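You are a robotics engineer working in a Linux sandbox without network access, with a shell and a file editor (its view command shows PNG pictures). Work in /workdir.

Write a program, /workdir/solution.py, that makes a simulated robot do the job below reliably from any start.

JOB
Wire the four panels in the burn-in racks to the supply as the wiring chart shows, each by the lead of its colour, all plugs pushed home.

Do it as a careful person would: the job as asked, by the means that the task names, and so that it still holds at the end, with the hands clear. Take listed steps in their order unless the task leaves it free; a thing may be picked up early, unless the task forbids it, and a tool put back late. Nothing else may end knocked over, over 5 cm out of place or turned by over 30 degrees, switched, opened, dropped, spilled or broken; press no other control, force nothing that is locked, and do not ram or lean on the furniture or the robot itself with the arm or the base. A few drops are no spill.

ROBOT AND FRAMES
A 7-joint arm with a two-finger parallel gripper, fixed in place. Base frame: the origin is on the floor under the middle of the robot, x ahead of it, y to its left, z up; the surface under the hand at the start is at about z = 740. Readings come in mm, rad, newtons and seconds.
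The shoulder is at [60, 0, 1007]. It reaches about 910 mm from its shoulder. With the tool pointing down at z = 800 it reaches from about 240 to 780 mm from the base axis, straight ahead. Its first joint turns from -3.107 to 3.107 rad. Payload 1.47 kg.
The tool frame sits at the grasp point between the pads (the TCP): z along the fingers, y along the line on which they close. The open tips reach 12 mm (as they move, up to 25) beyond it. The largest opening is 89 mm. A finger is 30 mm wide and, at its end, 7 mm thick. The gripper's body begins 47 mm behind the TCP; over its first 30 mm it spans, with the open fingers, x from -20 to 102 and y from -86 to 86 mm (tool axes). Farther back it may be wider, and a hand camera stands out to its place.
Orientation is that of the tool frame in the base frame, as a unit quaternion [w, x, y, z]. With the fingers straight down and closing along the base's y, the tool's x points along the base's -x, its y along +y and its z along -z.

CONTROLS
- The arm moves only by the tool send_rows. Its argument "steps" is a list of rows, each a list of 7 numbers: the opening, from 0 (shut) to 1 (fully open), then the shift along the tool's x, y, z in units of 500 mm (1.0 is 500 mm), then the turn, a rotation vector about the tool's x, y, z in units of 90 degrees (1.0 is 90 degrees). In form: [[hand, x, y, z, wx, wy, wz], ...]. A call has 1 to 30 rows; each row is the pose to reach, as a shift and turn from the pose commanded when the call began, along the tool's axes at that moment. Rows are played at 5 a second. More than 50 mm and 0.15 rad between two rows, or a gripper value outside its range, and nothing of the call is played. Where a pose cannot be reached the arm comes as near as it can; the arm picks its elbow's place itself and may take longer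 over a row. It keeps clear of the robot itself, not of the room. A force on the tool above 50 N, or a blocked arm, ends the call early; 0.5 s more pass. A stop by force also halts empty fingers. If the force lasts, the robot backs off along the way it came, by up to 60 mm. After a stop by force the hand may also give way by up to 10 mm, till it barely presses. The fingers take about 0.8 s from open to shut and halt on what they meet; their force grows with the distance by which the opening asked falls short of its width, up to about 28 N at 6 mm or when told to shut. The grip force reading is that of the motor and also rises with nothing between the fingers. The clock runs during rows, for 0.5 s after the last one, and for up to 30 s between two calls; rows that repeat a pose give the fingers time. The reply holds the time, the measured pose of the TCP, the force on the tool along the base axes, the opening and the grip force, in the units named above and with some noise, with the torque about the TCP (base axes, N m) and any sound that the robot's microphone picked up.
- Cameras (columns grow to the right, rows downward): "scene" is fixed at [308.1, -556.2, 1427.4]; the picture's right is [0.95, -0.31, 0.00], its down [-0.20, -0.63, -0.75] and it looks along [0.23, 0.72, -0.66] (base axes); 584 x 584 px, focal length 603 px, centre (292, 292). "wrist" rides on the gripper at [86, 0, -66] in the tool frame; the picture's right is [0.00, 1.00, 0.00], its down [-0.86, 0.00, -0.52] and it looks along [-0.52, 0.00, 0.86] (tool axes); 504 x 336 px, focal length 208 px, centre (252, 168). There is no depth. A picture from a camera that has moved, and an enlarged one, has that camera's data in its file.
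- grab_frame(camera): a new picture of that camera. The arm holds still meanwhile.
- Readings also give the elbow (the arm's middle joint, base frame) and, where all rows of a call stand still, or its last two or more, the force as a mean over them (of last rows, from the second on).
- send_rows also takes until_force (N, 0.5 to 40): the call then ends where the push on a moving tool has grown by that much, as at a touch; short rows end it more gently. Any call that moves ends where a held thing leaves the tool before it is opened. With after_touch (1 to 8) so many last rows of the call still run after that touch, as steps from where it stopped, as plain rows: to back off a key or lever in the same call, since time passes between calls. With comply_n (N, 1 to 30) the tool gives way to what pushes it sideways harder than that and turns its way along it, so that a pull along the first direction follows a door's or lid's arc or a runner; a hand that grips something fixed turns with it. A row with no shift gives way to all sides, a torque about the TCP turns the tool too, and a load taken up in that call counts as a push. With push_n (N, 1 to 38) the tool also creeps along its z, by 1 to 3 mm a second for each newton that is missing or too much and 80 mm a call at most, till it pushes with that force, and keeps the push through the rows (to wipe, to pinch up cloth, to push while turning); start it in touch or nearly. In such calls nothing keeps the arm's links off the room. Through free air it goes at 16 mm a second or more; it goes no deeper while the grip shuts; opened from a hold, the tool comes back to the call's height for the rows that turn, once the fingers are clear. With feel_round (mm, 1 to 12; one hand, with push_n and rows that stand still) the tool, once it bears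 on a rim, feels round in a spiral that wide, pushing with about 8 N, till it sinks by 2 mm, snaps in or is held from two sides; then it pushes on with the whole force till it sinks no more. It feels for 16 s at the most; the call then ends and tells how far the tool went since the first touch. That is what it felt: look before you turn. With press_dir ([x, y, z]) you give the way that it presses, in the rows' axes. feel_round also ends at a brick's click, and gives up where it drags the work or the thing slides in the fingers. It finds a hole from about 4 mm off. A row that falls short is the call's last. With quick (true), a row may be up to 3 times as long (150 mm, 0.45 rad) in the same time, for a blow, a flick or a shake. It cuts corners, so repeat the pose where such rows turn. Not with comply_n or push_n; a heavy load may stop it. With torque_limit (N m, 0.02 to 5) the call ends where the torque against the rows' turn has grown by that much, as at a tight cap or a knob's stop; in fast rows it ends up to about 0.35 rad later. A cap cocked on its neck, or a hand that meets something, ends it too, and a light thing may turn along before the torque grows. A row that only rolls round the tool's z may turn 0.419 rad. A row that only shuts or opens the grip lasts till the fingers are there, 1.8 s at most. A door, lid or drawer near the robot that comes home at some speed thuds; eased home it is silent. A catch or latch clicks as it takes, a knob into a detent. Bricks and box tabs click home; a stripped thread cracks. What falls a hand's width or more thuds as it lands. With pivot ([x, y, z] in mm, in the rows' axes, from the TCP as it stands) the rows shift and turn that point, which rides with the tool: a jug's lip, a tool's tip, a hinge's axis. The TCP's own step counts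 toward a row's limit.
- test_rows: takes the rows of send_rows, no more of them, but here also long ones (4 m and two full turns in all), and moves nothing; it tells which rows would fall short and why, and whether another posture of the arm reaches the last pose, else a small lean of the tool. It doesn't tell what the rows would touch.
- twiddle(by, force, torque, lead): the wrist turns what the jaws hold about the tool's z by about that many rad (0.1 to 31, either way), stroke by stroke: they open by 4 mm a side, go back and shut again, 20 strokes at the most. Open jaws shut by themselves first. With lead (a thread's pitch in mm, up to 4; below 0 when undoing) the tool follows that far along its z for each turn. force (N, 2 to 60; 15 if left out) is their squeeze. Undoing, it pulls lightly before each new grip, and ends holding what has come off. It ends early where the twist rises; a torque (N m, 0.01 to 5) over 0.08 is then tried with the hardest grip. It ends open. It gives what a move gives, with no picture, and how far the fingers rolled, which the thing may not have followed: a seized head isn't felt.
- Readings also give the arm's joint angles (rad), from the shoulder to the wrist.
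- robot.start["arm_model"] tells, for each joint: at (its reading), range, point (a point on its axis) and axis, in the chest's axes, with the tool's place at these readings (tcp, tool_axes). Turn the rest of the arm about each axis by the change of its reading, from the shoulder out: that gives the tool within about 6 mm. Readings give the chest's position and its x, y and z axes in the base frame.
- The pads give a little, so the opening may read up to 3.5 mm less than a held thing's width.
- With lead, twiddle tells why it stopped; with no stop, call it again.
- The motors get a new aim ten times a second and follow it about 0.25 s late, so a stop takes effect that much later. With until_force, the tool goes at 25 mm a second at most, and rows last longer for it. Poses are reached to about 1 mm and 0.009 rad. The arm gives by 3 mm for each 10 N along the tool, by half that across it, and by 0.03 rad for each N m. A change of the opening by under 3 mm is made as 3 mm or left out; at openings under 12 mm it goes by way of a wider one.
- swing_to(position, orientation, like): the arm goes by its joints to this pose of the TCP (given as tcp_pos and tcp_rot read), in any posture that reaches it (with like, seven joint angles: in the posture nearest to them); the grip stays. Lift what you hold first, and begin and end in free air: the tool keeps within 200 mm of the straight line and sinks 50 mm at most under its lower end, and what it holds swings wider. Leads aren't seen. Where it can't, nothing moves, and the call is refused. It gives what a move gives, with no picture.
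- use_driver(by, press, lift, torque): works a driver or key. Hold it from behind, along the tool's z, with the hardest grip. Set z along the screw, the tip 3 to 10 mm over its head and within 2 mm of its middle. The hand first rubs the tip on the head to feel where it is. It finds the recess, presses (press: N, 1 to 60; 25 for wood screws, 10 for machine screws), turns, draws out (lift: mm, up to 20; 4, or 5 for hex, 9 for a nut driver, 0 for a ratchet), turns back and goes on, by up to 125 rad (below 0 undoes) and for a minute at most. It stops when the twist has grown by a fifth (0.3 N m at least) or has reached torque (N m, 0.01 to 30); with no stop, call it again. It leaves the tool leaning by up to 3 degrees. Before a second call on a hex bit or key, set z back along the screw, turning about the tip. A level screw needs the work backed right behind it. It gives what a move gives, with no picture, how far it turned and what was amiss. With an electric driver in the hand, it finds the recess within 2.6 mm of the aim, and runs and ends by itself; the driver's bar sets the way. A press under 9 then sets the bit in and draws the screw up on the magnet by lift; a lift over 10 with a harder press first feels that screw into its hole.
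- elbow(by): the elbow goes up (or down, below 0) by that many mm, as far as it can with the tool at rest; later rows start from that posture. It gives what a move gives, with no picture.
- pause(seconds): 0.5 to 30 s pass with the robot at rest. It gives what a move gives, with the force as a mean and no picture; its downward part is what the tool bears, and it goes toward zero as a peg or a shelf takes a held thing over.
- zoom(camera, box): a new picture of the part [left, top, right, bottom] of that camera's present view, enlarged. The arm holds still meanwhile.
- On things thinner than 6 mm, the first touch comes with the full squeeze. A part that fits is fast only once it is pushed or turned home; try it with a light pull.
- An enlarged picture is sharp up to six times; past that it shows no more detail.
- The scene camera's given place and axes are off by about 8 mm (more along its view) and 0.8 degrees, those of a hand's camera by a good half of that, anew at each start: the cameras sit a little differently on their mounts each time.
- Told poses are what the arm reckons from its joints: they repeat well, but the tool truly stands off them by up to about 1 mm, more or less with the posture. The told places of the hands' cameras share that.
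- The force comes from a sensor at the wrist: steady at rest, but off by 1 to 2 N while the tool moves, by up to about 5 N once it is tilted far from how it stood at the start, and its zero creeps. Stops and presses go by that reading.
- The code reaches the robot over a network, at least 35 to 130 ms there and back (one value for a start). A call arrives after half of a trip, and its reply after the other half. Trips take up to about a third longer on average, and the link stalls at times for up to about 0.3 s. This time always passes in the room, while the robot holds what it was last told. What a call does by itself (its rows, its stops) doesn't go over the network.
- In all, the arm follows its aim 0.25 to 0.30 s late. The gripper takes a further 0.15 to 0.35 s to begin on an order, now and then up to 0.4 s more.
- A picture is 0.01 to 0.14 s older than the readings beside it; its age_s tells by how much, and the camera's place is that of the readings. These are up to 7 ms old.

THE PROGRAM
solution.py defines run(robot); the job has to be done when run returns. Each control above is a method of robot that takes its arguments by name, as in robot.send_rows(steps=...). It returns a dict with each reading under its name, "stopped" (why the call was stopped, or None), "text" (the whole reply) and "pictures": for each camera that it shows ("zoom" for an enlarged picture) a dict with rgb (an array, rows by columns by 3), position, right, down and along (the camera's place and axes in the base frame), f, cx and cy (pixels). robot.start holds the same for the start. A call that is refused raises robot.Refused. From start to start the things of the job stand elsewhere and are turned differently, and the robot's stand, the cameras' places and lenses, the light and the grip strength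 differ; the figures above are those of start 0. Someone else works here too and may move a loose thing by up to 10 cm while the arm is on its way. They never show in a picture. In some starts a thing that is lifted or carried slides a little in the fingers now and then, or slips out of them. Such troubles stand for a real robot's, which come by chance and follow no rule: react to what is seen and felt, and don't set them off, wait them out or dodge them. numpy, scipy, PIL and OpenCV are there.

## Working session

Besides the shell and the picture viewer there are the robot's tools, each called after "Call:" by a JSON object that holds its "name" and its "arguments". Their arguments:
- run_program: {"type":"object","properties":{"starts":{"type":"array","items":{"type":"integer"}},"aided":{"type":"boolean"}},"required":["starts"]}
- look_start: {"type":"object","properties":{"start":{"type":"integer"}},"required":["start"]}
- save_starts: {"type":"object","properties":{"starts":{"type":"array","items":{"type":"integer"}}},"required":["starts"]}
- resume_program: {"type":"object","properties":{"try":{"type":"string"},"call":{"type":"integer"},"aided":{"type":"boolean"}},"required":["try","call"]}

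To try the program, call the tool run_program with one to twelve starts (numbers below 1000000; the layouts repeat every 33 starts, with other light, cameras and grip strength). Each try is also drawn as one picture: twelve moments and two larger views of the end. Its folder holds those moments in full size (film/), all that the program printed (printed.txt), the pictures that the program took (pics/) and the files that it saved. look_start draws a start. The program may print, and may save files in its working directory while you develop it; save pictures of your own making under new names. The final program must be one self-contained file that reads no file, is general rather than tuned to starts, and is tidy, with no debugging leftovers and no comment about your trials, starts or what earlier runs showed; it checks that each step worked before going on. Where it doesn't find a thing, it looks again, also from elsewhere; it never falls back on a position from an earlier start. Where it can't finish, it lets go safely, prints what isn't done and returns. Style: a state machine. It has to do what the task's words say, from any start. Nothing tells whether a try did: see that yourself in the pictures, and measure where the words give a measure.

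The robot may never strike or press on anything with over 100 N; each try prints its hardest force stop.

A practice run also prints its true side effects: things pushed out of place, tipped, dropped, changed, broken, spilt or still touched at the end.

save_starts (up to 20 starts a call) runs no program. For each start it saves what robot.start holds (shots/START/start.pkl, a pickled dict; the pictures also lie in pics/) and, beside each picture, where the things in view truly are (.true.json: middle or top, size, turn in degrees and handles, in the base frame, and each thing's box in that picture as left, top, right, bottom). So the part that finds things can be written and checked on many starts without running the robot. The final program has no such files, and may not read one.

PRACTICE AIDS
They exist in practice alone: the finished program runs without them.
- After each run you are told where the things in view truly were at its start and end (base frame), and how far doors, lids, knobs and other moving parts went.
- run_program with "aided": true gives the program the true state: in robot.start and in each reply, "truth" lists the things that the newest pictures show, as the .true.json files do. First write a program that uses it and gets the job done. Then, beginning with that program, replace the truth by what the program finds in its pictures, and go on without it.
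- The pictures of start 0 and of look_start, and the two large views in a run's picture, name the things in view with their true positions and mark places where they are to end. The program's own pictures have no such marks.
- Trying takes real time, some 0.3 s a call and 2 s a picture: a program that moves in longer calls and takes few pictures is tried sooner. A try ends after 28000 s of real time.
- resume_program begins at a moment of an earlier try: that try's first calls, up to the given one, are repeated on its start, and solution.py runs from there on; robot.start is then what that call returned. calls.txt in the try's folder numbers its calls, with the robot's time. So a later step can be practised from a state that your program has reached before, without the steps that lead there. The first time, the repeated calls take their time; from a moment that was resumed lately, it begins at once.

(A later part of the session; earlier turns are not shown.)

```bash
cd /workdir; cat src/a_head.py src/b_view.py src/c_fix.py
```

```text
"""Wire the four burn-in panels to the supply as the wiring chart shows.

The hand camera finds the sockets (and, from them, its own place on the hand) and
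reads the chart and the labels. Then each plug is picked up, measured in the fingers
and felt into its socket; at the end every plug is checked by sight.
Lengths are in mm and angles in degrees, but for the joints (rad).
"""
import functools
import itertools
from dataclasses import dataclass, replace

import cv2
import numpy as np
from scipy import ndimage
from scipy.optimize import least_squares, linear_sum_assignment
from scipy.spatial.transform import Rotation

TABLE = 740.0
UP = np.array([0.0, 0.0, 1.0])
COLOURS = ("red", "yellow", "blue", "white")


class Trouble(Exception):
    """A step did not work out."""


# ---------------------------------------------------------------- geometry

def unit(v):
    return np.asarray(v, float) / np.linalg.norm(v)


def heading(yaw):
    return np.array([np.cos(np.radians(yaw)), np.sin(np.radians(yaw)), 0.0])


def yaw_of(v):
    return float(np.degrees(np.arctan2(v[1], v[0])))


def turn(axis, angle):
    return Rotation.from_rotvec(np.radians(angle) * np.asarray(axis, float)).as_matrix()


def rotvec(matrix):
    return Rotation.from_matrix(matrix).as_rotvec()


def frame(forward, top):
    """Axes (forward, left, top) as columns."""
    return np.stack([forward, np.cross(top, forward), top], axis=1)


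def hand(yaw, tilt):
    """Tool axes with the camera's side toward yaw and the fingers leaning that way by tilt."""
    return turn(UP, yaw) @ turn([0, 1, 0], -tilt) @ np.diag([1.0, -1.0, -1.0])


def grid(*ranges):
    return np.array(list(itertools.product(*ranges)), float)


@dataclass
class Pose:
    at: np.ndarray
    axes: np.ndarray

    def __matmul__(self, other):
        return Pose(self.point(other.at), self.axes @ other.axes)

    def point(self, local):
        return self.at + np.asarray(local, float) @ self.axes.T

    def local(self, point):
        return (np.asarray(point, float) - self.at) @ self.axes

    def inverse(self):
        return Pose(-self.at @ self.axes, self.axes.T)

    def shifted(self, by):
        return Pose(self.at + by, self.axes)

    def toward(self, other, share):
        swing = Rotation.from_rotvec(share * rotvec(other.axes @ self.axes.T)).as_matrix()
        return Pose(self.at + share * (other.at - self.at), swing @ self.axes)


# ---------------------------------------------------------------- pictures

CAMERA_ON_HAND = Pose(np.array([86.0, 0.0, -66.0]),
                      np.array([[0.0, -0.856, -0.517], [1.0, 0.0, 0.0], [0.0, -0.517, 0.856]]))
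HUES = {"red": (2, 20), "yellow": (49, 20), "green": (152, 30), "blue": (220, 22)}


class Mount:
    """How the hand camera truly sits, relative to its told place."""

    def __init__(self):
        self.set(np.zeros(6))

    def set(self, values):
        self.error = Pose(np.array(values[:3]), Rotation.from_rotvec(np.radians(values[3:6])).as_matrix())


class View:
    """A picture of the hand camera with its geometry."""

    def __init__(self, picture, mount):
        self.rgb = np.asarray(picture["rgb"], np.float32)
        axes = np.stack([picture[k] for k in ("right", "down", "along")], axis=1)
        self.told = Pose(np.asarray(picture["position"], float), axes)
        self.mount = mount
        self.f = float(picture["f"])
        self.centre = np.array([picture["cx"], picture["cy"]], float) - 0.5

    @property
    def eye(self):
        return self.told @ self.mount.error

    def project(self, points):
        local = self.eye.local(points)
        return self.centre + self.f * local[..., :2] / np.maximum(local[..., 2:], 1.0)

    def sees(self, points, margin=0):
        uv = self.project(points)
        return np.all((uv >= margin) & (uv < np.array(self.rgb.shape[1::-1]) - margin), axis=-1)

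    def on_level(self, uv, z):
        eye, flat = self.eye, (np.asarray(uv, float) - self.centre) / self.f
        rays = np.concatenate([flat, np.ones_like(flat[..., :1])], axis=-1) @ eye.axes.T
        return eye.at + rays * (z - eye.at[2]) / np.minimum(rays[..., 2:], -1e-3)

    def pixels_per_mm(self, point):
        return self.f / self.eye.local(point)[2]


def sample(image, uv):
    """The image's values at these pixel places."""
    rows = np.ascontiguousarray(uv, np.float32).reshape(-1, uv.shape[-2], 2)
    parts = [cv2.remap(image, rows[k:k + 30000], None, cv2.INTER_LINEAR, borderMode=cv2.BORDER_REPLICATE)
             for k in range(0, len(rows), 30000)]
    return np.concatenate(parts).reshape(uv.shape[:-1] + image.shape[2:])


def ramp(x, low, high):
    return np.clip((x - low) / (high - low), 0.0, 1.0).astype(np.float32)


def tone(rgb, name, grey=None):
    """How much each pixel is of that colour, 0 to 1; grey is the brightness of the bench."""
    hue, saturation, value = cv2.split(cv2.cvtColor(rgb + 2.0, cv2.COLOR_RGB2HSV))
    if name in HUES:
        middle, width = HUES[name]
        near = ramp(np.abs((hue - middle + 180) % 360 - 180), width + 4, width - 4)
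        return near * ramp(saturation, 0.33, 0.52) * ramp(value, 14, 30)
    if name == "white":
        return ramp(value / grey, 1.15, 1.45) * ramp(saturation, 0.36, 0.26)
    return ramp(value / grey, 0.72, 0.48)


def blobs(mask, least):
    """The connected parts of a mask that have at least so many pixels."""
    labels, count = ndimage.label(mask)
    sizes = np.bincount(labels.ravel(), minlength=count + 1)
    return [labels == k for k in range(1, count + 1) if sizes[k] >= least]


def middle_of(weights):
    return np.array(ndimage.center_of_mass(weights)[::-1])


def grown(mask, by):
    disc = cv2.getStructuringElement(cv2.MORPH_ELLIPSE, (2 * int(by) + 1,) * 2)
    return cv2.dilate(mask.astype(np.uint8), disc) > 0


# ---------------------------------------------------------------- fixtures

SLOT_HEIGHT, SLOT_PITCH = 35.5, 82.0
HOLE_HEIGHT, HOLE_PITCH = 40.0, 48.0
GLYPHS = {
    "A": "..##.. ..##.. .####. .#..#. .####. ###### #....#",
    "B": "#####. ##..## ##..## #####. ##..## ##..## #####.",
    "C": ".####. ##..## ##.... ##.... ##.... ##..## .####.",
    "D": "####.. ##.### ##..## ##..## ##..## ##.### ####..",
    "1": ".###.. ####.. ..##.. ..##.. ..##.. ..##.. ######",
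    "2": ".####. ##..## ....## ...##. .###.. ##.... ######",
    "3": ".####. ##..## ....## ..###. ....## ##..## .####.",
    "4": "...##. ..###. .####. .#.##. ##.##. ###### ...##.",
}


def find_racks(view):
    """Rough middles of the racks: pairs of red socket blocks on green boards."""
    boards = tone(view.rgb, "green") > 0.5
    blocks = [view.on_level(middle_of(blob), TABLE + SLOT_HEIGHT - 5)
              for blob in blobs(grown(tone(view.rgb, "red") > 0.5, 1), 16)
              if (grown(blob, 3) & boards).sum() > 0.12 * blob.sum()]
    return [(a + b) / 2 for a, b in itertools.combinations(blocks, 2)
            if abs(np.linalg.norm(a - b) - SLOT_PITCH) < 12 and abs(a[0] - b[0]) < 40]


def find_slots(view, near):
    """Pixel places of a rack's two slots, the left one first, or None."""
    red = tone(view.rgb, "red") > 0.5
    redness = view.rgb[..., 0] - view.rgb[..., 1:].mean(axis=2)
    found = []
    for blob in blobs(ndimage.binary_fill_holes(red) & ~red, 20):
        inner = grown(blob, 2)
        rim = np.median(redness[grown(inner, 1) & ~inner])
        uv = middle_of(ramp(redness / max(rim, 1.0), 0.8, 0.2) * inner)
        outline = view.on_level(np.argwhere(blob)[:, ::-1], TABLE + SLOT_HEIGHT)[:, :2]
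        short, long = sorted(cv2.minAreaRect(outline.astype(np.float32))[1])
        place = view.on_level(uv, TABLE + SLOT_HEIGHT)
        if 3.5 < short < 9.5 and 9 < long < 16 and np.linalg.norm(place - near) < 110:
            found.append((place, uv))
    found.sort(key=lambda item: -item[0][1])
    for a, b in itertools.combinations(found, 2):
        if abs(np.linalg.norm(a[0] - b[0]) - SLOT_PITCH) < 7:
            return np.array([a[1], b[1]])
    return None


def find_holes(view):
    """Pixel places of the supply's four round sockets, from left to right, or None."""
    bright = view.rgb.mean(axis=2)
    share = bright / (ndimage.grey_closing(bright, size=(45, 45)) + 1)
    found = []
    for blob in blobs(ndimage.binary_fill_holes(share < 0.65), 60):
        outline = max(cv2.findContours(blob.astype(np.uint8), cv2.RETR_EXTERNAL, cv2.CHAIN_APPROX_NONE)[0], key=len)
        if len(outline) < 12 or blob.sum() > 2500:
            continue
        wide, high = cv2.fitEllipse(outline)[1]
        if abs(np.pi * (wide + 1) * (high + 1) / 4 / blob.sum() - 1) < 0.07:
            core = ndimage.binary_erosion(blob, iterations=2)
            uv = middle_of(np.maximum(ramp(share, 0.85, 0.45) * grown(blob, 2), core))
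            found.append((view.on_level(uv, TABLE + HOLE_HEIGHT), uv))
    found.sort(key=lambda item: -item[0][1])
    for four in itertools.combinations(found[:20], 4):
        steps = np.diff([place for place, _ in four], axis=0)
        if np.abs(steps - steps.mean(axis=0)).max() < 2.5 and abs(np.linalg.norm(steps[1]) - HOLE_PITCH) < 6:
            return np.array([uv for _, uv in four])
    return None


def triangulate(mount, sightings, heights):
    """Fit the camera's mount and the sockets' places to all sightings: (view, socket numbers, pixels)."""
    places = np.zeros((len(heights), 3))
    for view, numbers, uv in sightings:
        places[numbers] = view.on_level(uv, TABLE + heights[numbers[0]])

    def misses(x):
        mount.set(x[:6])
        points = x[6:].reshape(-1, 3)
        seen = [(view.project(points[numbers]) - uv).ravel() / view.pixels_per_mm(points[numbers[0]])
                for view, numbers, uv in sightings]
        level = (points[:, 2] - TABLE - heights) / 6
        gaps = np.linalg.norm(points[[0, 2, 4]] - points[[1, 3, 7]], axis=1)
        spacing = gaps - [SLOT_PITCH, SLOT_PITCH, 3 * HOLE_PITCH]
        return np.concatenate(seen + [x[:3] / 25, x[3:6] / 3, level, spacing])

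    fit = least_squares(misses, np.r_[np.zeros(6), places.ravel()], loss="soft_l1", f_scale=0.5)
    return fit.x[6:].reshape(-1, 3), float(np.sqrt(np.mean(misses(fit.x) ** 2)))


def glyph_scores(patch, names):
    """How well the bright sign in the middle of a patch matches each of these glyphs."""
    patch = cv2.normalize(patch, None, 0, 255, cv2.NORM_MINMAX).astype(np.uint8)
    mask = cv2.threshold(patch, 0, 1, cv2.THRESH_BINARY + cv2.THRESH_OTSU)[1]
    inside = [blob for blob in blobs(mask, 0.015 * mask.size) if blob.sum() == blob[1:-1, 1:-1].sum()]
    if not inside:
        return np.zeros(len(names))
    sign = max(inside, key=np.sum)
    sign = sign[ndimage.find_objects(sign.astype(int))[0]].astype(np.float32)
    sign = cv2.resize(sign, (6, 7), interpolation=cv2.INTER_AREA).ravel()
    shapes = [[cell == "#" for cell in GLYPHS[name].replace(" ", "")] for name in names]
    return np.nan_to_num([np.corrcoef(sign, shape)[0, 1] for shape in shapes])


def label_scores(view, centre, right, up, names, dark=False):
    """Glyph scores of a label that spans centre +- right and +- up."""
    across, down = np.meshgrid(np.linspace(-1, 1, 72), np.linspace(-1, 1, 72))
    points = centre + across[..., None] * right - down[..., None] * up
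    if not view.sees(centre, 8):
        return np.zeros(len(names))
    return glyph_scores(sample(view.rgb, view.project(points)).mean(axis=2) * (-1 if dark else 1), names)


def assign(scores, names):
    """Give each of four signs its own name; None where the signs leave a doubt."""
    scores = np.asarray(scores)
    rows, columns = linear_sum_assignment(-scores)
    best = scores[rows, columns]
    return [names[k] for k in columns] if np.sort(best)[1] > 0.55 else None


def read_chart(view):
    """The chart's rows as (panel, colour, channel), or None."""
    value = view.rgb.max(axis=2)
    dark = value < 0.5 * np.percentile(value, 85)
    solid = ndimage.binary_opening(ndimage.binary_fill_holes(dark), np.ones((19, 19)))
    tiles = []
    for blob in blobs(solid, 400):
        x, y, wide, high = cv2.boundingRect(blob.astype(np.uint8))
        surround = grown(blob, 6) & ~grown(blob, 3)
        if 0.7 < wide / high < 1.7 and blob.sum() > 0.7 * wide * high and dark[surround].mean() < 0.25:
            patch = np.where(blob, value, np.percentile(value[blob], 20))[y:y + high, x:x + wide]
            patch = cv2.resize(patch.astype(np.float32), (72, 72))
            if glyph_scores(patch, GLYPHS).max() > 0.5:
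                tiles.append((middle_of(blob), patch))
    if len(tiles) != 8:
        return None
    tiles.sort(key=lambda tile: tile[0][0])
    left, right = (sorted(side, key=lambda tile: tile[0][1]) for side in (tiles[:4], tiles[4:]))
    panels = assign([glyph_scores(patch, "ABCD") for _, patch in left], "ABCD")
    channels = assign([glyph_scores(patch, "1234") for _, patch in right], "1234")
    bars = np.array([np.linspace(a[0], b[0], 30)[6:-6] for a, b in zip(left, right)])
    bands = bars[:, None] + grid([0], np.linspace(-0.35, 0.35, 15))[:, None] * np.linalg.norm(left[1][0] - left[0][0])
    tones = np.array([sample(tone(view.rgb, name), bands).mean(axis=2).max(axis=1) for name in COLOURS[:3]]).T
    colours = assign(np.c_[tones, 1 - tones.max(axis=1)], COLOURS)
    return list(zip(panels, colours, channels)) if panels and colours and channels else None
```

```bash
cd /workdir; cat src/d_plug.py src/e_model.py
```

```text
# ---------------------------------------------------------------- plugs
# A plug's frame sits in the middle of its body: x toward the tip, y across its width.

def ring(radius, corners=8):
    angles = (np.arange(corners) + 0.5) * 2 * np.pi / corners
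    return radius * np.stack([np.cos(angles), np.sin(angles)], axis=1)


def rounded_box(half_width, half_height, corner):
    return np.concatenate([grid([-half_width, half_width], [corner - half_height, half_height - corner]),
                           grid([corner - half_width, half_width - corner], [-half_height, half_height])])


def solid_between(*sections):
    """Corner points of a solid through these sections, each (x, outline in y and z)."""
    return np.array([[x, y, z] for x, outline in sections for y, z in outline])


def outline_of(view, pose, corners, hidden_by=None):
    """Points along a part's outline in the picture: in the plug's frame, and their outward ways."""
    uv = view.project(pose.point(corners))
    hull = cv2.convexHull(uv.astype(np.float32), returnPoints=False).ravel()
    points, ways = [], []
    for a, b in zip(hull, np.roll(hull, -1)):
        count = int(round(np.linalg.norm(uv[b] - uv[a]) / view.pixels_per_mm(pose.at) / 1.5))
        for share in (np.arange(count) + 0.5) / max(count, 1):
            points.append(corners[a] + share * (corners[b] - corners[a]))
            ways.append(unit((uv[b] - uv[a])[::-1] * [1, -1]))
    points, ways = np.reshape(points, (-1, 3)), np.reshape(ways, (-1, 2))
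    if hidden_by is not None and len(points):
        cover = cv2.convexHull(view.project(pose.point(hidden_by)).astype(np.float32))
        margin = 0.5 * view.pixels_per_mm(pose.at)
        free = [cv2.pointPolygonTest(cover, (float(u), float(v)), True) < -margin
                for u, v in view.project(pose.point(points))]
        points, ways = points[free], ways[free]
    return points, ways


@dataclass(eq=False)
class Shape:
    kind: str
    width: float
    half_height: float
    tip_length: float
    body: np.ndarray
    tip: np.ndarray

    def outline(self, view, pose):
        """The outline's points and outward ways, and how many of them, the first, belong to the body."""
        parts = [outline_of(view, pose, self.body), outline_of(view, pose, self.tip, self.body),
                 outline_of(view, pose, SLEEVE, self.body)]
        return *(np.concatenate(column) for column in zip(*parts)), len(parts[0][0])


def flat_shape(half_width, half_height, blade):
    end, side = rounded_box(half_width - 0.6, half_height - 0.6, 0.4), rounded_box(half_width, half_height, 0.9)
    return Shape("flat", 2 * half_width, half_height, 7.0,
                 solid_between((-12.9, end), (-12.3, side), (12.3, side), (12.9, end)),
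                 solid_between((HALF_LENGTH, rounded_box(*blade, 0.2)), (19.8, rounded_box(*blade, 0.2))))


AXIS_HEIGHT, HALF_LENGTH = 6.0, 13.0
SLEEVE = solid_between((-HALF_LENGTH, ring(4.0)), (-22, ring(2.9)))
FLAT = flat_shape(7.5, 6.0, (5.1, 2.0))
FLAT_ON_EDGE = flat_shape(6.0, 7.5, (2.0, 5.1))
ROUND = Shape("round", 12.0, 6.0, 10.0,
              solid_between((-HALF_LENGTH, ring(6.0)), (HALF_LENGTH, ring(6.0))),
              solid_between((HALF_LENGTH, ring(2.6)), (21, ring(2.6)), (22.6, ring(1.5))))


class PlugFinder:
    """Finds and measures plugs of one colour in one picture."""

    def __init__(self, view, colour):
        self.view = view
        self.rgb = rgb = cv2.GaussianBlur(view.rgb, (0, 0), 0.7)
        value = rgb.max(axis=2)
        plain = (value - rgb.min(axis=2) < 0.25 * value) & (value > 0.45 * np.percentile(value, 75))
        self.grey = float(np.median(value[plain])) if plain.any() else 100.0
        self.own = tone(rgb, colour, self.grey)
        self.dark = tone(rgb, "black", self.grey)
        self.root = np.sqrt(rgb / self.grey).astype(np.float32)

    def leads(self):
        return {colour: tone(self.rgb, colour, self.grey) for colour in COLOURS}

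    def clutter(self, points):
        """Whether a lead or a plug is seen at each point, or the point is out of sight."""
        uv = self.view.project(points)
        return np.any([sample(lead, uv) > 0.5 for lead in self.leads.values()], axis=0) | ~self.view.sees(points)

    def likeness(self, places, axes):
        """How much the picture looks like a plug at each place, with each of these axes."""
        def mean(image, local):
            points = places[:, None, None] + np.einsum("aij,pj->api", axes, local)
            return sample(image, self.view.project(points))

        body = mean(self.own, grid(np.linspace(-9, 9, 5), [-3.5, 0, 3.5], [3.5])).mean(axis=-1)
        sleeve = mean(self.dark, grid([-16, -18.5], [0], [1])).mean(axis=-1)
        neck = mean(self.dark, grid([-18], [-8, 8], [0])).min(axis=-1)
        flanks = mean(self.own, grid([-8, 0, 8], [-12, 12], [0])).mean(axis=-1)
        lead = mean(self.own, grid([-26], [-4, -2, 0, 2, 4], [0])).max(axis=-1)
        return body ** 2 * sleeve * (1 - 0.5 * neck) * (1 - 0.5 * flanks) * (0.6 + 0.4 * lead)

    def candidates(self, allowed, height=TABLE + AXIS_HEIGHT):
        """Rough poses of the plugs that lie at that height in allowed places, the likeliest first."""
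        depth = cv2.distanceTransform((self.own > 0.4).astype(np.uint8), cv2.DIST_L2, 3)
        pixels = np.argwhere(depth > 1.5)[:, ::-1]
        places = self.view.on_level(pixels, height + 3.5) - 3.5 * UP
        scale = self.view.f / self.view.eye.local(places)[:, 2]
        thickness = depth[pixels[:, 1], pixels[:, 0]] / scale
        places = places[(thickness > 3) & (thickness < 14) & allowed(places)]
        if not len(places):
            return []
        places = places[np.unique(np.round(places[:, :2] / 2), axis=0, return_index=True)[1]]
        axes = np.array([turn(UP, yaw) for yaw in range(0, 360, 12)])
        scores = np.concatenate([self.likeness(places[k:k + 500], axes) for k in range(0, len(places), 500)])
        found = []
        while len(found) < 4 and scores.max() > 0.25:
            k, a = np.unravel_index(scores.argmax(), scores.shape)
            found.append(Pose(places[k], axes[a]))
            scores[np.linalg.norm(places - places[k], axis=1) < 20] = 0
        return found

    def coloured(self, pose):
        """How much of the top of a plug's body has the right colour."""
        return float(sample(self.own, self.view.project(pose.point(grid(np.arange(-10, 11, 2), [-2, 0, 2], [5])))).mean())

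    def contrast(self, outline, places, axes, gap):
        """How well an outline lies on the picture's edges and round the colour, for many poses."""
        points, ways, inner = outline
        scale = self.view.pixels_per_mm(places[0])
        uv = self.view.project(places[:, None] + points @ axes.transpose(0, 2, 1))
        step = ways * max(gap * scale, 1.0)
        edges = np.linalg.norm(sample(self.root, uv - step) - sample(self.root, uv + step), axis=-1)
        filled = sample(self.own, uv[:, :inner] - ways[:inner] * 1.5 * scale).mean(axis=1)
        return (edges / (edges + 0.3)).mean(axis=1), filled


@dataclass
class Sighting:
    shape: Shape
    pose: Pose
    contrast: float
    coloured: float

    @property
    def sure(self):
        return self.contrast > 0.27 and self.coloured > 0.4


def fit_plug(finders, shape, pose, spread):
    """Move the pose till the plug's outline lies on the pictures' edges.

    spread: how far it may be off, along and about its own axes.
    """
    chance = np.random.default_rng(0)
    spread = np.array(spread, float) + 1e-3
    moved, scatter, best = np.zeros(6), np.eye(6), pose
    for gap in (1.8, 1.5, 1.2, 1.0, 0.8, 0.6, 0.5, 0.4, 0.3, 0.3, 0.3, 0.3):
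        tries = moved + chance.normal(size=(400, 6)) @ scatter.T
        tries[0] = moved
        places = pose.point(tries[:, :3] * spread[:3])
        axes = pose.axes @ Rotation.from_rotvec(np.radians(tries[:, 3:] * spread[3:])).as_matrix()
        contrast, filled = np.mean([finder.contrast(shape.outline(finder.view, best), places, axes, gap)
                                    for finder in finders], axis=0)
        elite = tries[np.argsort(-(contrast + 0.15 * filled - 0.002 * (tries ** 2).sum(axis=1)))[:24]]
        scatter = np.linalg.cholesky((elite - moved).T @ (elite - moved) / len(elite) + 1e-6 * np.eye(6))
        moved = elite.mean(axis=0)
        best = pose @ Pose(moved[:3] * spread[:3], Rotation.from_rotvec(np.radians(moved[3:] * spread[3:])).as_matrix())
    return Sighting(shape, best, float(contrast[0]), max(finder.coloured(best) for finder in finders))


def identify(finders, pose):
    """The best fitting shape for a plug that lies about there."""
    fits = []
    for shape in (ROUND, FLAT, FLAT_ON_EDGE):
        lying = pose.shifted((shape.half_height - AXIS_HEIGHT) * UP)
        fits.append(fit_plug(finders[:1], shape, lying, [3, 2.5, 0, 0, 0, 8]))
        if len(finders) > 1:
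            propped = fit_plug(finders, shape, fits[-1].pose, [0.8, 0.8, 1.5, 5, 4, 2])
            raised = propped.pose.at[2] > lying.at[2] + 1 or abs(propped.pose.axes[2, 0]) > 0.08
            fits[-1] = propped if raised else replace(propped, pose=fits[-1].pose)
    return max(fits, key=lambda sighting: sighting.contrast)
# ---------------------------------------------------------------- the arm and the room, as models

JOINT_MARGINS = np.array([[0.1, 1.0, 0.1, 0.5, 0.1, 0.1, 0.25], [0.1, 0.1, 0.1, 0.35, 0.1, 0.1, 0.25]])
POSTURE_PULL = np.array([0.1, 0.0, 1.2, 0.0, 0.05, 0.0, 0.0])
FULL_OPENING = 89.0
WRIST = np.array([0.0, 0.0, -250.0])


class Chain:
    """The arm's kinematics, from the model that the robot gives."""

    def __init__(self, start):
        model = start["arm_model"]
        chest = Pose(np.array(start["chest position"]), np.array(start["chest axes"]).T)
        self.rest = np.array(model["at"])
        self.low, self.high = np.array(model["range"]).T + JOINT_MARGINS * [[1], [-1]]
        self.points = chest.point(model["point"])
        self.ways = np.array([unit(chest.axes @ axis) for axis in model["axis"]])
        self.tool = chest @ Pose(np.array(model["tcp"]), Rotation.from_matrix(np.array(model["tool_axes"]).T).as_matrix())

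    def forward(self, joints):
        """The tool's pose and its Jacobian, with shifts in units of 300 mm."""
        swings = Rotation.from_rotvec(self.ways * (joints - self.rest)[:, None]).as_matrix()
        link, points, ways = Pose(np.zeros(3), np.eye(3)), [], []
        for point, way, swing in zip(self.points, self.ways, swings):
            points.append(link.point(point))
            ways.append(link.axes @ way)
            link = link @ Pose(point - swing @ point, swing)
        tool = link @ self.tool
        return tool, np.vstack([np.cross(ways, tool.at - np.array(points)).T / 300, np.transpose(ways)])

    def solve_near(self, pose, start):
        """Joint angles near the given ones, and clear of their limits, that reach the pose; or None."""
        joints = start
        for step in range(50):
            tool, jacobian = self.forward(joints)
            miss = np.r_[(pose.at - tool.at) / 300, rotvec(pose.axes @ tool.axes.T)]
            if step > 15 and np.linalg.norm(miss) < 1e-3:
                return joints
            inverse = jacobian.T @ np.linalg.inv(jacobian @ jacobian.T + 1e-4 * np.eye(6))
            pull = POSTURE_PULL * (start - joints) * (step < 15)
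            change = inverse @ miss + pull - inverse @ jacobian @ pull
            change /= max(1.0, np.abs(change).max() / 0.4)
            joints = np.clip(joints + change, self.low, self.high)
        return None

    def solve(self, pose):
        """Joint angles that reach the pose with the elbow up, or None."""
        outward = yaw_of(pose.point(WRIST) - self.points[0])
        roll = (outward - yaw_of(pose.axes[:, 1]) + 270) % 360 - 180
        lean = np.arcsin(np.clip(pose.axes[:, 2] @ heading(outward), -1, 1))
        for angle in np.radians([roll, -roll]):
            joints = self.solve_near(pose, np.array([np.radians(outward), 0.4, 0, 1.7, 0, 1.05 - lean ** 3, angle]))
            if joints is not None:
                return joints
        return None


def loft(first, last, steps):
    """Points on the skin between two outlines."""
    rims = [np.concatenate([np.linspace(a, b, 4, endpoint=False) for a, b in zip(rim, np.roll(rim, -1, axis=0))])
            for rim in (np.array(first, float), np.array(last, float))]
    return np.linspace(*rims, steps).reshape(-1, 3)


def section(xs, ys, z):
    return [[xs[0], ys[0], z], [xs[1], ys[0], z], [xs[1], ys[1], z], [xs[0], ys[1], z]]


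def side_view(corners, y):
    return [[x, y, z] for x, z in corners]


PAD = [(16, -16), (16, 21), (14.8, 23.8), (12, 25), (-12, 25), (-14.8, 23.8), (-16, 21), (-16, -16)]
CAMERA_BOX = [(92, -102), (111, -90), (99, -68), (79, -80)]
HAND_BODY = np.concatenate([
    loft(section((-24, 24), (-52, 52), -48), section((-38, 38), (-45, 45), -156), 10),
    loft(section((-45, 45), (-45, 45), -156), section((-50, 50), (-50, 50), -300), 8),
    loft(section((-55, -31), (-17, 17), -86), section((-55, -31), (-17, 17), -123), 4),
    loft(section((30, 45), (-10, 10), -125), section((85, 100), (-10, 10), -95), 5),
    loft(side_view(CAMERA_BOX, -21), side_view(CAMERA_BOX, 21), 5)])


@functools.lru_cache
def hand_points(opening):
    """Points on the hand's skin, in the tool's frame."""
    half = opening / 2
    finger = np.concatenate([
        loft(side_view(PAD, half), side_view(PAD, half + 7), 2),
        loft(section((-8, 8), (half + 7, half + 14), 15), section((-10, 10), (half + 7, half + 16), -12), 4),
        loft(section((-10, 10), (half + 7, half + 16), -12), section((-12, 12), (40, max(60, half + 42)), -45), 5)])
    return np.concatenate([finger, finger * [1, -1, 1], HAND_BODY])


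@dataclass
class Box:
    pose: Pose
    low: tuple
    high: tuple

    def distance(self, points):
        """From each point to the box; below 0 inside it."""
        local = self.pose.local(points)
        beyond = np.maximum(self.low - local, local - self.high)
        return np.linalg.norm(np.maximum(beyond, 0), axis=-1) + np.minimum(beyond.max(axis=-1), 0)


class Room:
    """The fixtures on the bench and the plugs in them, as boxes."""

    def __init__(self):
        self.fixtures, self.plates, self.plugs = [], [], {}

    def add_rack(self, base):
        self.plates.append(Box(base, (-110, -100, 0), (250, 72, 4)))
        self.fixtures += [Box(base, (-88, -86, 0), (230, 58, 29)), Box(base, (-53, -100, 0), (-38, 72, 37))]
        self.fixtures += [Box(base, (-9, y - 9, 0), (9, y + 9, SLOT_HEIGHT)) for y in (-SLOT_PITCH / 2, SLOT_PITCH / 2)]

    def add_supply(self, base):
        """The supply, and the chart on its stand behind it."""
        self.fixtures += [Box(base, (0, -103, 0), (110, 103, 86)), Box(base, (130, -175, 0), (400, 175, 330))]

    def distance(self, points, plates=False):
        boxes = self.fixtures + list(self.plugs.values()) + (self.plates if plates else [])
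        return np.min([box.distance(points) for box in boxes] + [np.full(np.shape(points)[:-1], 1000.0)], axis=0)

    def clearance(self, pose, opening):
        """How far the hand stays from the boxes, and its body from the bench."""
        return min(self.distance(pose.point(hand_points(opening))).min(), pose.point(HAND_BODY)[:, 2].min() - TABLE)

    def headroom(self, pose, points):
        """How far these points of the tool stay from the boxes and from the leads on the bench."""
        return min(self.distance(pose.point(points)).min(), pose.point(points)[:, 2].min() - TABLE - 15)
```

```bash
cd /workdir; cat src/f_arm.py src/g_plan.py
```

```text
# ---------------------------------------------------------------- moving and looking

def camera_on(point, distance, yaw, tilt):
    """The tool's pose that has the hand camera look at the point from that far."""
    axes = hand(yaw, tilt)
    return Pose(point - axes @ CAMERA_ON_HAND.point([0, 0, distance]), axes)


def line(start, goal, step):
    angle = np.linalg.norm(rotvec(goal.axes @ start.axes.T))
    count = int(max(1, np.ceil(np.linalg.norm(goal.at - start.at) / step), np.ceil(angle / 0.12)))
    return [start.toward(goal, k / count) for k in range(1, count + 1)]


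class Arm:
    """Moves the hand clear of the room, and takes its pictures."""

    def __init__(self, robot):
        self.robot, self.chain, self.room, self.mount = robot, Chain(robot.start), Room(), Mount()
        self.note(robot.start)
        self.aim, self.opening = self.pose, FULL_OPENING

    def note(self, reply):
        self.pose = Pose(np.array(reply["tcp_pos"], float), Rotation.from_quat(np.roll(reply["tcp_rot"], -1)).as_matrix())
        self.joints, self.width = np.array(reply["joint angles"]), reply["gripper_width"]
        return reply

    def play(self, poses, **options):
        """One call through these poses; `aim` follows the pose that the robot was last told."""
        rows = [[self.opening / FULL_OPENING, *self.aim.local(pose.at) / 500,
                 *rotvec(self.aim.axes.T @ pose.axes) / (np.pi / 2)] for pose in poses]
        reply = self.note(self.robot.send_rows(steps=np.array(rows).tolist(), **options))
        self.aim = self.pose if reply["stopped"] or "push_n" in options else poses[-1]
        return reply

    def arrived(self, goal):
        return np.linalg.norm(self.pose.at - goal.at) < 2 and np.linalg.norm(rotvec(self.pose.axes.T @ goal.axes)) < 0.025

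    def move(self, goal, step=20):
        """Go a short, straight way to a pose in free air."""
        for _ in range(3):
            stopped = self.play(line(self.aim, goal, step))["stopped"]
            if stopped:
                raise Trouble(f"a move ended early: {stopped}")
            if self.arrived(goal):
                return
            self.aim = self.pose
        raise Trouble("the hand does not get to its goal")

    def touch(self, goal, force=4):
        """Go slowly toward the goal; tells whether something was met on the way."""
        start = self.aim
        met = self.play(line(start, goal, 3), until_force=force)["stopped"]
        if met:
            way = unit(goal.at - start.at)
            self.aim = Pose(start.at + way * ((self.pose.at - start.at) @ way), goal.axes)
        return bool(met)

    def grip(self, opening):
        self.opening = opening
        self.play([self.aim] * 3)

    def hops(self, goal, last, level):
        """Poses and joint angles that rise to the level, take the wrist straight across and come down."""
        start, end = (pose.shifted(max(level - pose.at[2], 0) * UP) for pose in (self.aim, goal))
        across = end.point(WRIST) - start.point(WRIST)
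        count = int(np.ceil(max(np.linalg.norm(across) / 200, np.abs(last - self.joints).max() / 1.2, 1)))
        stops = [(start, self.joints)] if level > self.aim.at[2] + 1 else []
        for share in np.arange(1, count) / count:
            joints = self.joints + share * (last - self.joints)
            axes = self.chain.forward(joints)[0].axes
            stops.append((Pose(start.point(WRIST) + share * across - axes @ WRIST, axes), joints))
        stops += [(end, last)] if level > goal.at[2] + 1 else []
        return [(pose, self.chain.solve_near(pose, joints)) for pose, joints in stops] + [(goal, last)]

    def route(self, goal, load):
        """The lowest hops to the goal that keep the hand and its load clear of the room."""
        last = self.chain.solve(goal)
        if last is None:
            raise Trouble("the pose is out of reach")
        points = np.concatenate([hand_points(self.opening), load])
        least = min(12, self.room.headroom(self.aim, points) - 3, self.room.headroom(goal, points) - 3)
        for level in [0, *(max(self.aim.at[2], goal.at[2]) + np.arange(0, 200, 25))]:
            hops = self.hops(goal, last, level)
            path = [self.joints] + [joints for _, joints in hops]
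            if all(joints is not None for joints in path) and all(
                    self.room.headroom(self.chain.forward(joints)[0], points) >= least
                    for a, b in zip(path, path[1:]) for joints in np.linspace(a, b, 10)[1:]):
                return hops
        raise Trouble("there is no free way")

    def swing(self, pose, joints):
        turned = np.roll(Rotation.from_matrix(pose.axes).as_quat(), 1)
        try:
            reply = self.note(self.robot.swing_to(position=pose.at.tolist(), orientation=turned.tolist(), like=joints.tolist()))
        except self.robot.Refused:
            return self.move(pose, 40)
        self.aim = self.pose if reply["stopped"] else pose
        if reply["stopped"]:
            raise Trouble(f"a move ended early: {reply['stopped']}")

    def travel(self, goal, load=np.zeros((0, 3))):
        for pose, joints in self.route(goal, load):
            self.swing(pose, joints)
        if not self.arrived(goal):
            self.aim = self.pose
            self.move(goal)

    def free(self, pose):
        """Whether the open hand can stand there."""
        return self.room.headroom(pose, hand_points(FULL_OPENING)) > 10 and self.chain.solve(pose) is not None

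    def go_to_one_of(self, poses):
        pose = next((pose for pose in poses if self.free(pose)), None)
        if pose is None:
            raise Trouble("no place to look from can be reached")
        self.travel(pose)
        if self.opening < FULL_OPENING:
            self.grip(FULL_OPENING)

    def picture(self, point=None, zoom=1.0):
        """A picture of the hand camera, enlarged round the point."""
        if point is None:
            return View(self.robot.grab_frame(camera="wrist")["pictures"]["wrist"], self.mount)
        lens = self.robot.start["pictures"]["wrist"]
        whole = np.array(lens["rgb"].shape[1::-1])
        size = np.round(whole / zoom)
        local = (self.pose @ CAMERA_ON_HAND @ self.mount.error).local(point)
        corner = np.round(np.clip(whole / 2 + lens["f"] * local[:2] / local[2] - size / 2, 0, whole - size))
        box = np.r_[corner, corner + size].astype(int).tolist()
        return View(self.robot.zoom(camera="wrist", box=box)["pictures"]["zoom"], self.mount)

    def look(self, point, distance, yaw, tilt, zoom, short=0.0):
        """A picture of the point, with the camera aimed that far short of it."""
        self.go_to_one_of(camera_on(point - short * heading(yaw), distance + more, yaw, tilt + lean)
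                          for lean in (0, -10, 10) for more in (0, 30, 60))
        return self.picture(point, zoom)
# ---------------------------------------------------------------- planning a grip

APPROACH_OPENING = 12.0
TIP_GAP = 0.8
LEAD_THICKNESS, LEAD_REACH = 4.0, 420.0


@dataclass(eq=False)
class Task:
    """One plug and its socket; the socket's x points into it."""
    name: str
    colour: str
    kind: str
    socket: Pose
    after: "Task" = None
    seen: Pose = None
    done: bool = False
    failures: int = 0
    put_off: bool = False

    def seats(self, shape):
        """The poses of the plug when it is home."""
        rolls = {ROUND: [0], FLAT: [0, 180], FLAT_ON_EDGE: [90, 270]}[shape]
        return [self.socket @ Pose(np.array([-HALF_LENGTH, 0, 0]), turn([1, 0, 0], roll)) for roll in rolls]


@dataclass
class Plan:
    """Where the tool takes the plug, and where the plug is to go: home, or to a better place on the bench."""
    grasp: Pose
    goal: Pose
    home: bool


def level(pose):
    return Pose(pose.at, turn(UP, yaw_of(pose.axes[:, 0])))


def grip_on(shape, tilt):
    """The tool's pose in the frame of a lying plug: fingertips just off the bench, and short of the socket."""
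    sin, cos = np.sin(np.radians(tilt)), np.cos(np.radians(tilt))
    back = 8.0 if tilt == 0 else 21 * sin - 12 * cos + (4 + 9.8 * cos) / sin - 12.0
    return Pose(np.array([-back, 0, 12 * sin + 21 * cos + 4 + TIP_GAP - shape.half_height]), hand(0, tilt))


def fits(arm, pose, opening, room):
    return arm.room.clearance(pose, opening) > room and all(
        arm.chain.solve(pose.shifted(rise * UP)) is not None for rise in (0, 40))


def skewed(seat, shape, angle):
    """The seat, turned a little about its own axis so that the hand comes nearer to the robot."""
    return seat @ Pose(np.zeros(3), turn([1, 0, 0], -angle * np.sign(seat.axes[1, 2])))


def insertions(arm, task, shape):
    """The grips with which the hand can put the plug home, as (grip, seat), the best first."""
    tilts = (0,) if shape is ROUND else (55, 60, 50, 65, 45, 40, 35, 30)
    seats = sorted(task.seats(shape), key=lambda seat: seat.axes[:, 2] @ seat.at)
    for skew in (0, 1.5, 3):
        found = [(grip_on(shape, tilt), skewed(seat, shape, skew)) for seat in seats for tilt in tilts]
        found = [(grip, seat) for grip, seat in found if fits(arm, seat @ grip, shape.width + APPROACH_OPENING, 1.0)]
        if found:
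            return found
    return []


def plan_insertion(arm, options, shape, pose):
    for grip, seat in options:
        if fits(arm, level(pose) @ grip, shape.width + APPROACH_OPENING, 3.0):
            return Plan(level(pose) @ grip, seat, True)
    return None


def plan_shift(arm, task, plug, clutter, anchor):
    """Take the plug from above and lay it, flat, on a free spot from where it can be put home."""
    opening, shape = plug.shape.width + APPROACH_OPENING, FLAT if plug.shape is FLAT_ON_EDGE else plug.shape
    grips = [Pose(np.array([along, 0, 25 + TIP_GAP - plug.shape.half_height]), hand(yaw, 0))
             for along in (0, -8, 8, -16) for yaw in (0, 180)]
    grips = [grip for grip in grips if fits(arm, level(plug.pose) @ grip, opening, 2.0)]
    options, start = insertions(arm, task, shape), yaw_of(plug.pose.axes[:, 0])
    choices = grid(np.arange(-150, 151, 15), np.arange(-150, 151, 15), np.arange(-150, 151, 30))
    far = np.linalg.norm(choices[:, :2], axis=1)
    footprint = grid(np.arange(-30, 31, 3), np.arange(-24, 25, 3), [-3])
    for x, y, yaw in choices[np.argsort(np.abs(far - 45) + 0.7 * np.abs(choices[:, 2]))][:1500]:
        spot = Pose(np.array([plug.pose.at[0] + x, plug.pose.at[1] + y, TABLE + AXIS_HEIGHT]), turn(UP, start + yaw))
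        if (np.hypot(x, y) < 25 or np.linalg.norm(spot.at - anchor) > LEAD_REACH or spot.axes[0, 0] < -0.45
                or arm.room.distance(spot.at, plates=True) < 45 or clutter(spot.point(footprint)).sum() > 2):
            continue
        grip = next((grip for grip in grips if fits(arm, spot @ grip, opening, 10.0)), None)
        if grip and plan_insertion(arm, options, shape, spot):
            return Plan(level(plug.pose) @ grip, spot, False)
    return None


def plan_retreat(arm):
    """Back along the fingers, out from under the lead; the hand stands up on the way if it has to."""
    start = arm.aim
    upright = np.cross(start.axes[:, 2], -UP)
    ways = [Pose(start.at - back * start.axes[:, 2], turn(upright / max(np.linalg.norm(upright), 0.1), angle) @ start.axes)
            for back, angle in ((75, 0), (75, 12), (75, 24), (60, 24), (75, 35), (50, 0))]
    for goal in ways:
        if arm.chain.solve(goal) is not None and all(
                arm.room.clearance(pose, arm.opening) > min(1 + k, 8) for k, pose in enumerate(line(start, goal, 5))):
            return goal
    return start.shifted(50 * UP)
```

```bash
cd /workdir; cat src/h_job.py
```

```text
# ---------------------------------------------------------------- the job

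MOST_FAILURES = 8
LOOK_DOWN = 31


class Wiring:
    """A state machine: each state is a method that returns the next one."""

    def __init__(self, robot):
        self.robot, self.arm = robot, Arm(robot)
        self.tasks, self.task = [], None
        self.plug = self.plan = self.held = None
        self.surveys = self.inspections = 0

    def run(self):
        state = self.survey
        while state:
            try:
                state = state()
            except (Trouble, self.robot.Refused) as trouble:
                print(f"{state.__name__}: {trouble}")
                state = self.recover if state != self.recover else self.finish

    # -- learning the station

    def survey(self):
        """Find the racks and the supply, read their labels and the chart, and list the tasks."""
        arm, nudge = self.arm, self.surveys
        self.surveys += 1
        arm.room = Room()
        arm.go_to_one_of([camera_on(np.array([560.0, 130.0 + 40 * (0, 1, -1)[nudge % 3], TABLE]), 460 + 15 * nudge, 0, 38)])
        racks = sorted(find_racks(arm.picture()), key=lambda rack: -rack[1])
        if len(racks) != 2:
            raise Trouble("the two racks are not in sight")
        supply = (racks[0] + racks[1]) / 2 + [-31, -9, 10]
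        self.furnish([Pose(rack, np.eye(3)) for rack in racks], Pose(supply, np.eye(3)))
        chart = read_chart(arm.look(supply + [215, 0, 80], 420 + 20 * nudge, 0, 80, 1.5))
        sightings = []
        for numbers, place, far, yaw, tilt in (
                ([4, 5, 6, 7], supply, 230, 0, 48), ([0, 1], racks[0], 250, 70, 45), ([0, 1], racks[0], 240, -115, -20),
                ([4, 5, 6, 7], supply, 240, -140, -12), ([2, 3], racks[1], 250, -75, 45), ([2, 3], racks[1], 240, 110, -15),
                ([4, 5, 6, 7], supply, 240, 140, -12)):
            view = arm.look(place, far + 10 * nudge, yaw, tilt, 2, short=90 if yaw == 0 else 8 * nudge)
            uv = find_holes(view) if place is supply else find_slots(view, place)
            if uv is not None:
                sightings.append((view, numbers, uv))
        if chart is None or any(sum(numbers[0] == first for _, numbers, _ in sightings) < 2 for first in (0, 2, 4)):
            raise Trouble("the chart or some sockets could not be made out")
        places, miss = triangulate(arm.mount, sightings, np.repeat([SLOT_HEIGHT, HOLE_HEIGHT], 4))
        if miss > 0.6:
            raise Trouble("the pictures of the sockets disagree")
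        self.list_tasks(chart, places, [view for view, _, _ in sightings])
        return self.choose

    def furnish(self, racks, supply):
        self.arm.room = Room()
        for rack in racks:
            self.arm.room.add_rack(rack.shifted((TABLE - rack.at[2]) * UP))
        self.arm.room.add_supply(supply.shifted((TABLE - supply.at[2]) * UP))
        self.supply = supply

    def list_tasks(self, chart, places, views):
        groups = [places[:2], places[2:4], places[4:]]
        *racks, supply = [Pose(group.mean(axis=0), turn(UP, yaw_of(group[0] - group[-1]) - 90)) for group in groups]
        self.furnish(racks, supply)
        slots = [Pose(places[k], racks[k // 2].axes @ turn([0, 1, 0], 90) @ turn([1, 0, 0], 90)) for k in range(4)]
        holes = [Pose(place, supply.axes) for place in places[4:]]
        panels = assign([np.max([label_scores(view, place + rack.axes @ [-98, -15, -32], -18 * rack.axes[:, 1],
                                              14 * rack.axes[:, 0], "ABCD") for view in views], axis=0)
                         for place, rack in zip(places, np.repeat(racks, 2))], "ABCD")
        channels = assign([np.max([label_scores(view, hole.at + 28 * UP, -16 * hole.axes[:, 1], 14 * UP, "1234", True)
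                                   for view in views], axis=0) for hole in holes], "1234")
        if not panels or not channels:
            raise Trouble("the labels could not be read")
        print("chart:", ", ".join(" ".join(row) for row in chart))
        rounds = [Task(f"{colour} lead to channel {channel}", colour, "round", holes[channels.index(channel)])
                  for _, colour, channel in chart]
        flats = {panels.index(panel): Task(f"{colour} lead to panel {panel}", colour, "flat", slots[panels.index(panel)])
                 for panel, colour, _ in chart}
        flats[1].after, flats[2].after = flats[0], flats[3]
        self.tasks = rounds + [flats[k] for k in (0, 1, 3, 2)]

    # -- finding a plug

    def choose(self):
        """The supply's ends first; in each rack the outer panel first, as the hand leans over the inner one."""
        waiting = [task for task in self.tasks if not task.done and task.failures < MOST_FAILURES]
        if not waiting:
            return self.inspect
        waiting = [task for task in waiting if task.kind == waiting[0].kind and task.after not in waiting]
        self.task = min(waiting, key=lambda task: task.put_off)
        return self.locate if self.task.seen else self.search

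    def on_bench(self, places):
        return self.arm.room.distance(places - 4 * UP, plates=True) > 1

    def search(self):
        """Look over the bench from above, noting every plug that is still to be wired."""
        arm, middle = self.arm, self.supply.at[1]
        spots = [(500, side) for side in (0, 230, -230)] + [(x, side) for x in (600, 330) for side in (-330, -110, 110, 330)]
        for x, side in spots:
            spot = np.array([x, middle + side, TABLE])
            arm.go_to_one_of(camera_on(spot - [90, 0, 0], far, 0, tilt) for far in (400, 350) for tilt in (25, 10, -5))
            view = arm.picture(spot, 1.6)
            for colour in {task.colour for task in self.tasks if not task.done and not task.seen}:
                self.note_plugs(view, colour)
            if self.task.seen:
                return self.locate
        raise Trouble(f"the plug for the {self.task.name} is nowhere in sight")

    def note_plugs(self, view, colour):
        tasks = [task for task in self.tasks if task.colour == colour and not task.done]
        for pose in PlugFinder(view, colour).candidates(self.on_bench):
            if any(task.seen and np.linalg.norm(task.seen.at - pose.at) < 15 for task in tasks):
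                continue
            finder = PlugFinder(self.arm.picture(pose.at, 5), colour)
            plug = identify([finder], pose)
            for task in tasks:
                if plug.sure and task.kind == plug.shape.kind and not task.seen:
                    task.seen = plug.pose

    def locate(self):
        """Measure the plug from straight above and from the side, and plan the grip."""
        arm, task = self.arm, self.task
        rough, task.seen = task.seen, None
        yaw = yaw_of(rough.axes[:, 0])
        arm.go_to_one_of(camera_on(rough.at, far, yaw + more, LOOK_DOWN) for more in (0, 90, -90, 180) for far in (190, 230))
        above = PlugFinder(arm.picture(rough.at, 2.5), task.colour)
        poses = sorted(above.candidates(self.on_bench), key=lambda pose: np.linalg.norm(pose.at - rough.at))
        if not poses:
            raise Trouble("the plug is no longer where it was seen")
        arm.go_to_one_of(arm.aim.shifted(side * poses[0].axes[:, 1] + rise * UP) for rise in (0, 40) for side in (90, -90))
        aside = PlugFinder(arm.picture(poses[0].at, 4), task.colour)
        self.plug = plug = identify([above, aside], poses[0])
        if not plug.sure or plug.shape.kind != task.kind:
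            raise Trouble("what lies there is not the plug")
        task.seen = plug.pose
        self.crowded = crowding(above, plug)
        self.plan = plan_insertion(arm, insertions(arm, task, plug.shape), plug.shape, plug.pose)
        if self.plan is None:
            wide = PlugFinder(arm.picture(), task.colour)
            other = next(other for other in self.tasks if other.colour == task.colour and other is not task)
            self.plan = plan_shift(arm, task, plug, wide.clutter, other.socket.at if other.done else plug.pose.at)
        if self.plan is None:
            raise Trouble("the hand cannot get at the plug")
        return self.grasp

    # -- wiring it

    def grasp(self):
        arm, plug = self.arm, self.plug
        grasp = self.plan.grasp
        floor = TABLE + plug.shape.half_height + (LEAD_THICKNESS if self.crowded else 0)
        grasp = grasp.shifted(max(floor - plug.pose.at[2], 0) * UP)
        arm.grip(plug.shape.width + APPROACH_OPENING)
        arm.travel(grasp.shifted(40 * UP))
        arm.move(grasp.shifted(14 * UP))
        again = fit_plug([PlugFinder(arm.picture(plug.pose.at, 3), self.task.colour)], plug.shape, plug.pose, [2, 2, 0, 0, 0, 4])
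        if again.contrast < 0.24 or np.linalg.norm(again.pose.at - plug.pose.at) > 2.5:
            raise Trouble("the plug has moved")
        if arm.touch(grasp):
            if arm.pose.at[2] > grasp.at[2] + 5.5:
                raise Trouble("something is under the fingers")
            arm.move(arm.aim.shifted(TIP_GAP * UP))
        arm.grip(0)
        if abs(arm.width - plug.shape.width) > 1.5:
            raise Trouble(f"the fingers closed to {arm.width} mm")
        self.held = between_pads(arm.pose.inverse() @ plug.pose)
        arm.move(arm.aim.shifted(40 * UP), 10)
        self.check_held()
        return self.carry if self.plan.home else self.lay_down

    def lay_down(self):
        arm, spot = self.arm, self.plan.goal
        arm.travel(self.tool_for(spot).shifted(40 * UP))
        arm.move(self.tool_for(spot).shifted(12 * UP))
        arm.touch(self.tool_for(spot).shifted(0.5 * UP))
        arm.grip(self.plug.shape.width + APPROACH_OPENING)
        self.held, self.task.seen = None, spot
        arm.move(arm.aim.shifted(45 * UP))
        return self.locate

    def check_held(self):
        """Measure how the plug sits between the fingers."""
        arm, shape = self.arm, self.plug.shape
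        expected = arm.pose @ self.held
        plug = fit_plug([PlugFinder(arm.picture(expected.at, 4), self.task.colour)], shape, expected, [3, 0.5, 3, 0, 6, 1])
        if plug.contrast < 0.25:
            raise Trouble("the plug is not seen in the fingers")

    def tool_for(self, plug_pose):
        return plug_pose @ self.held.inverse()

    def carry(self):
        seat, shape = self.plan.goal, self.plug.shape
        ready = seat.shifted(-(55 if shape is ROUND else 35) * seat.axes[:, 0])
        self.arm.travel(self.tool_for(ready), self.held.point(np.concatenate([shape.tip, shape.body])))
        self.check_held()
        return self.insert

    def insert(self):
        arm, seat, shape = self.arm, self.plan.goal, self.plug.shape
        home, way = self.tool_for(seat), seat.axes[:, 0]
        arm.move(home.shifted(-(shape.tip_length + 6) * way), 10)
        arm.touch(home.shifted(3 * way), 3)
        tip = self.held.point([HALF_LENGTH + shape.tip_length, 0, 0])
        reply = arm.play([arm.aim] * 3, push_n=20, feel_round=4, press_dir=(arm.aim.axes.T @ way).tolist(), pivot=tip.tolist())
        short = (home.at - arm.pose.at) @ way
        if short > 2.5 and reply.get("heard") != "snap":
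            arm.move(home.shifted(-35 * way), 5)
            raise Trouble(f"the plug stayed {short:.1f} mm short")
        return self.release

    def release(self):
        arm, task = self.arm, self.task
        arm.grip(self.plug.shape.width + APPROACH_OPENING)
        self.held = None
        task.done = True
        for other in self.tasks:
            other.put_off = False
        arm.aim = arm.pose
        arm.move(plan_retreat(arm), 8)
        arm.room.plugs[task] = Box(task.socket, (-65, -8, -8), (0, 8, 8))
        return self.choose

    def inspect(self):
        """Check by sight that every plug is home."""
        for task in self.tasks:
            if task.done:
                out = self.sticks_out(task)
        return self.finish

    def sticks_out(self, task):
        """How far the plug stands out of its socket; None if it is not seen there."""
        shape = ROUND if task.kind == "round" else FLAT
        seat = task.seats(shape)[0]
        for turned in (0, 35, -35):
            if shape is ROUND:
                view = self.arm.look(seat.at, 210, turned, 38, 4)
            else:
                view = self.arm.look(seat.at, 190, yaw_of(seat.at) + turned, 60, 4, short=70)
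            finder = PlugFinder(view, task.colour)
            plug = max((fit_plug([finder], replace(shape, tip=shape.body), seat.shifted(-out * seat.axes[:, 0]), [2, 0.4, 0.4, 3, 1.5, 1.5])
                        for out in (0, 4, 8)), key=lambda plug: plug.contrast)
            if plug.contrast > 0.27:
                return -seat.local(plug.pose.at)[0]
        return None

    def recover(self):
        arm = self.arm
        if not self.tasks:
            return self.survey if self.surveys < 5 else self.finish
        self.task.failures += 1
        self.task.put_off = True
        arm.aim = arm.pose
        if self.held is not None and arm.width > 6:
            arm.travel(self.plan.grasp.shifted(40 * UP))
            arm.touch(self.plan.grasp.shifted(2 * UP))
        self.held = None
        arm.grip(28)
        arm.move(arm.aim.shifted(40 * UP), 10)
        return self.choose

    def finish(self):
        for task in self.tasks:
            if not task.done:
                print("not done:", task.name)
        return None


def between_pads(pose):
    """A plug's pose in the tool's frame, once the pads have lined it up."""
    forward = unit(pose.axes[:, 0] * [1, 0, 1])
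    across = np.array([0, np.sign(pose.axes[1, 1]), 0])
    return Pose(pose.at * [1, 0, 1], frame(forward, np.cross(forward, across)))


def crowding(finder, plug):
    half = plug.shape.width / 2
    sides = np.concatenate([np.arange(half + 1.5, half + 14), -np.arange(half + 1.5, half + 14)])
    return finder.clutter(level(plug.pose).point(grid(np.arange(-24, 12), sides, [-3]))).sum() > 8


def run(robot):
    Wiring(robot).run()
```

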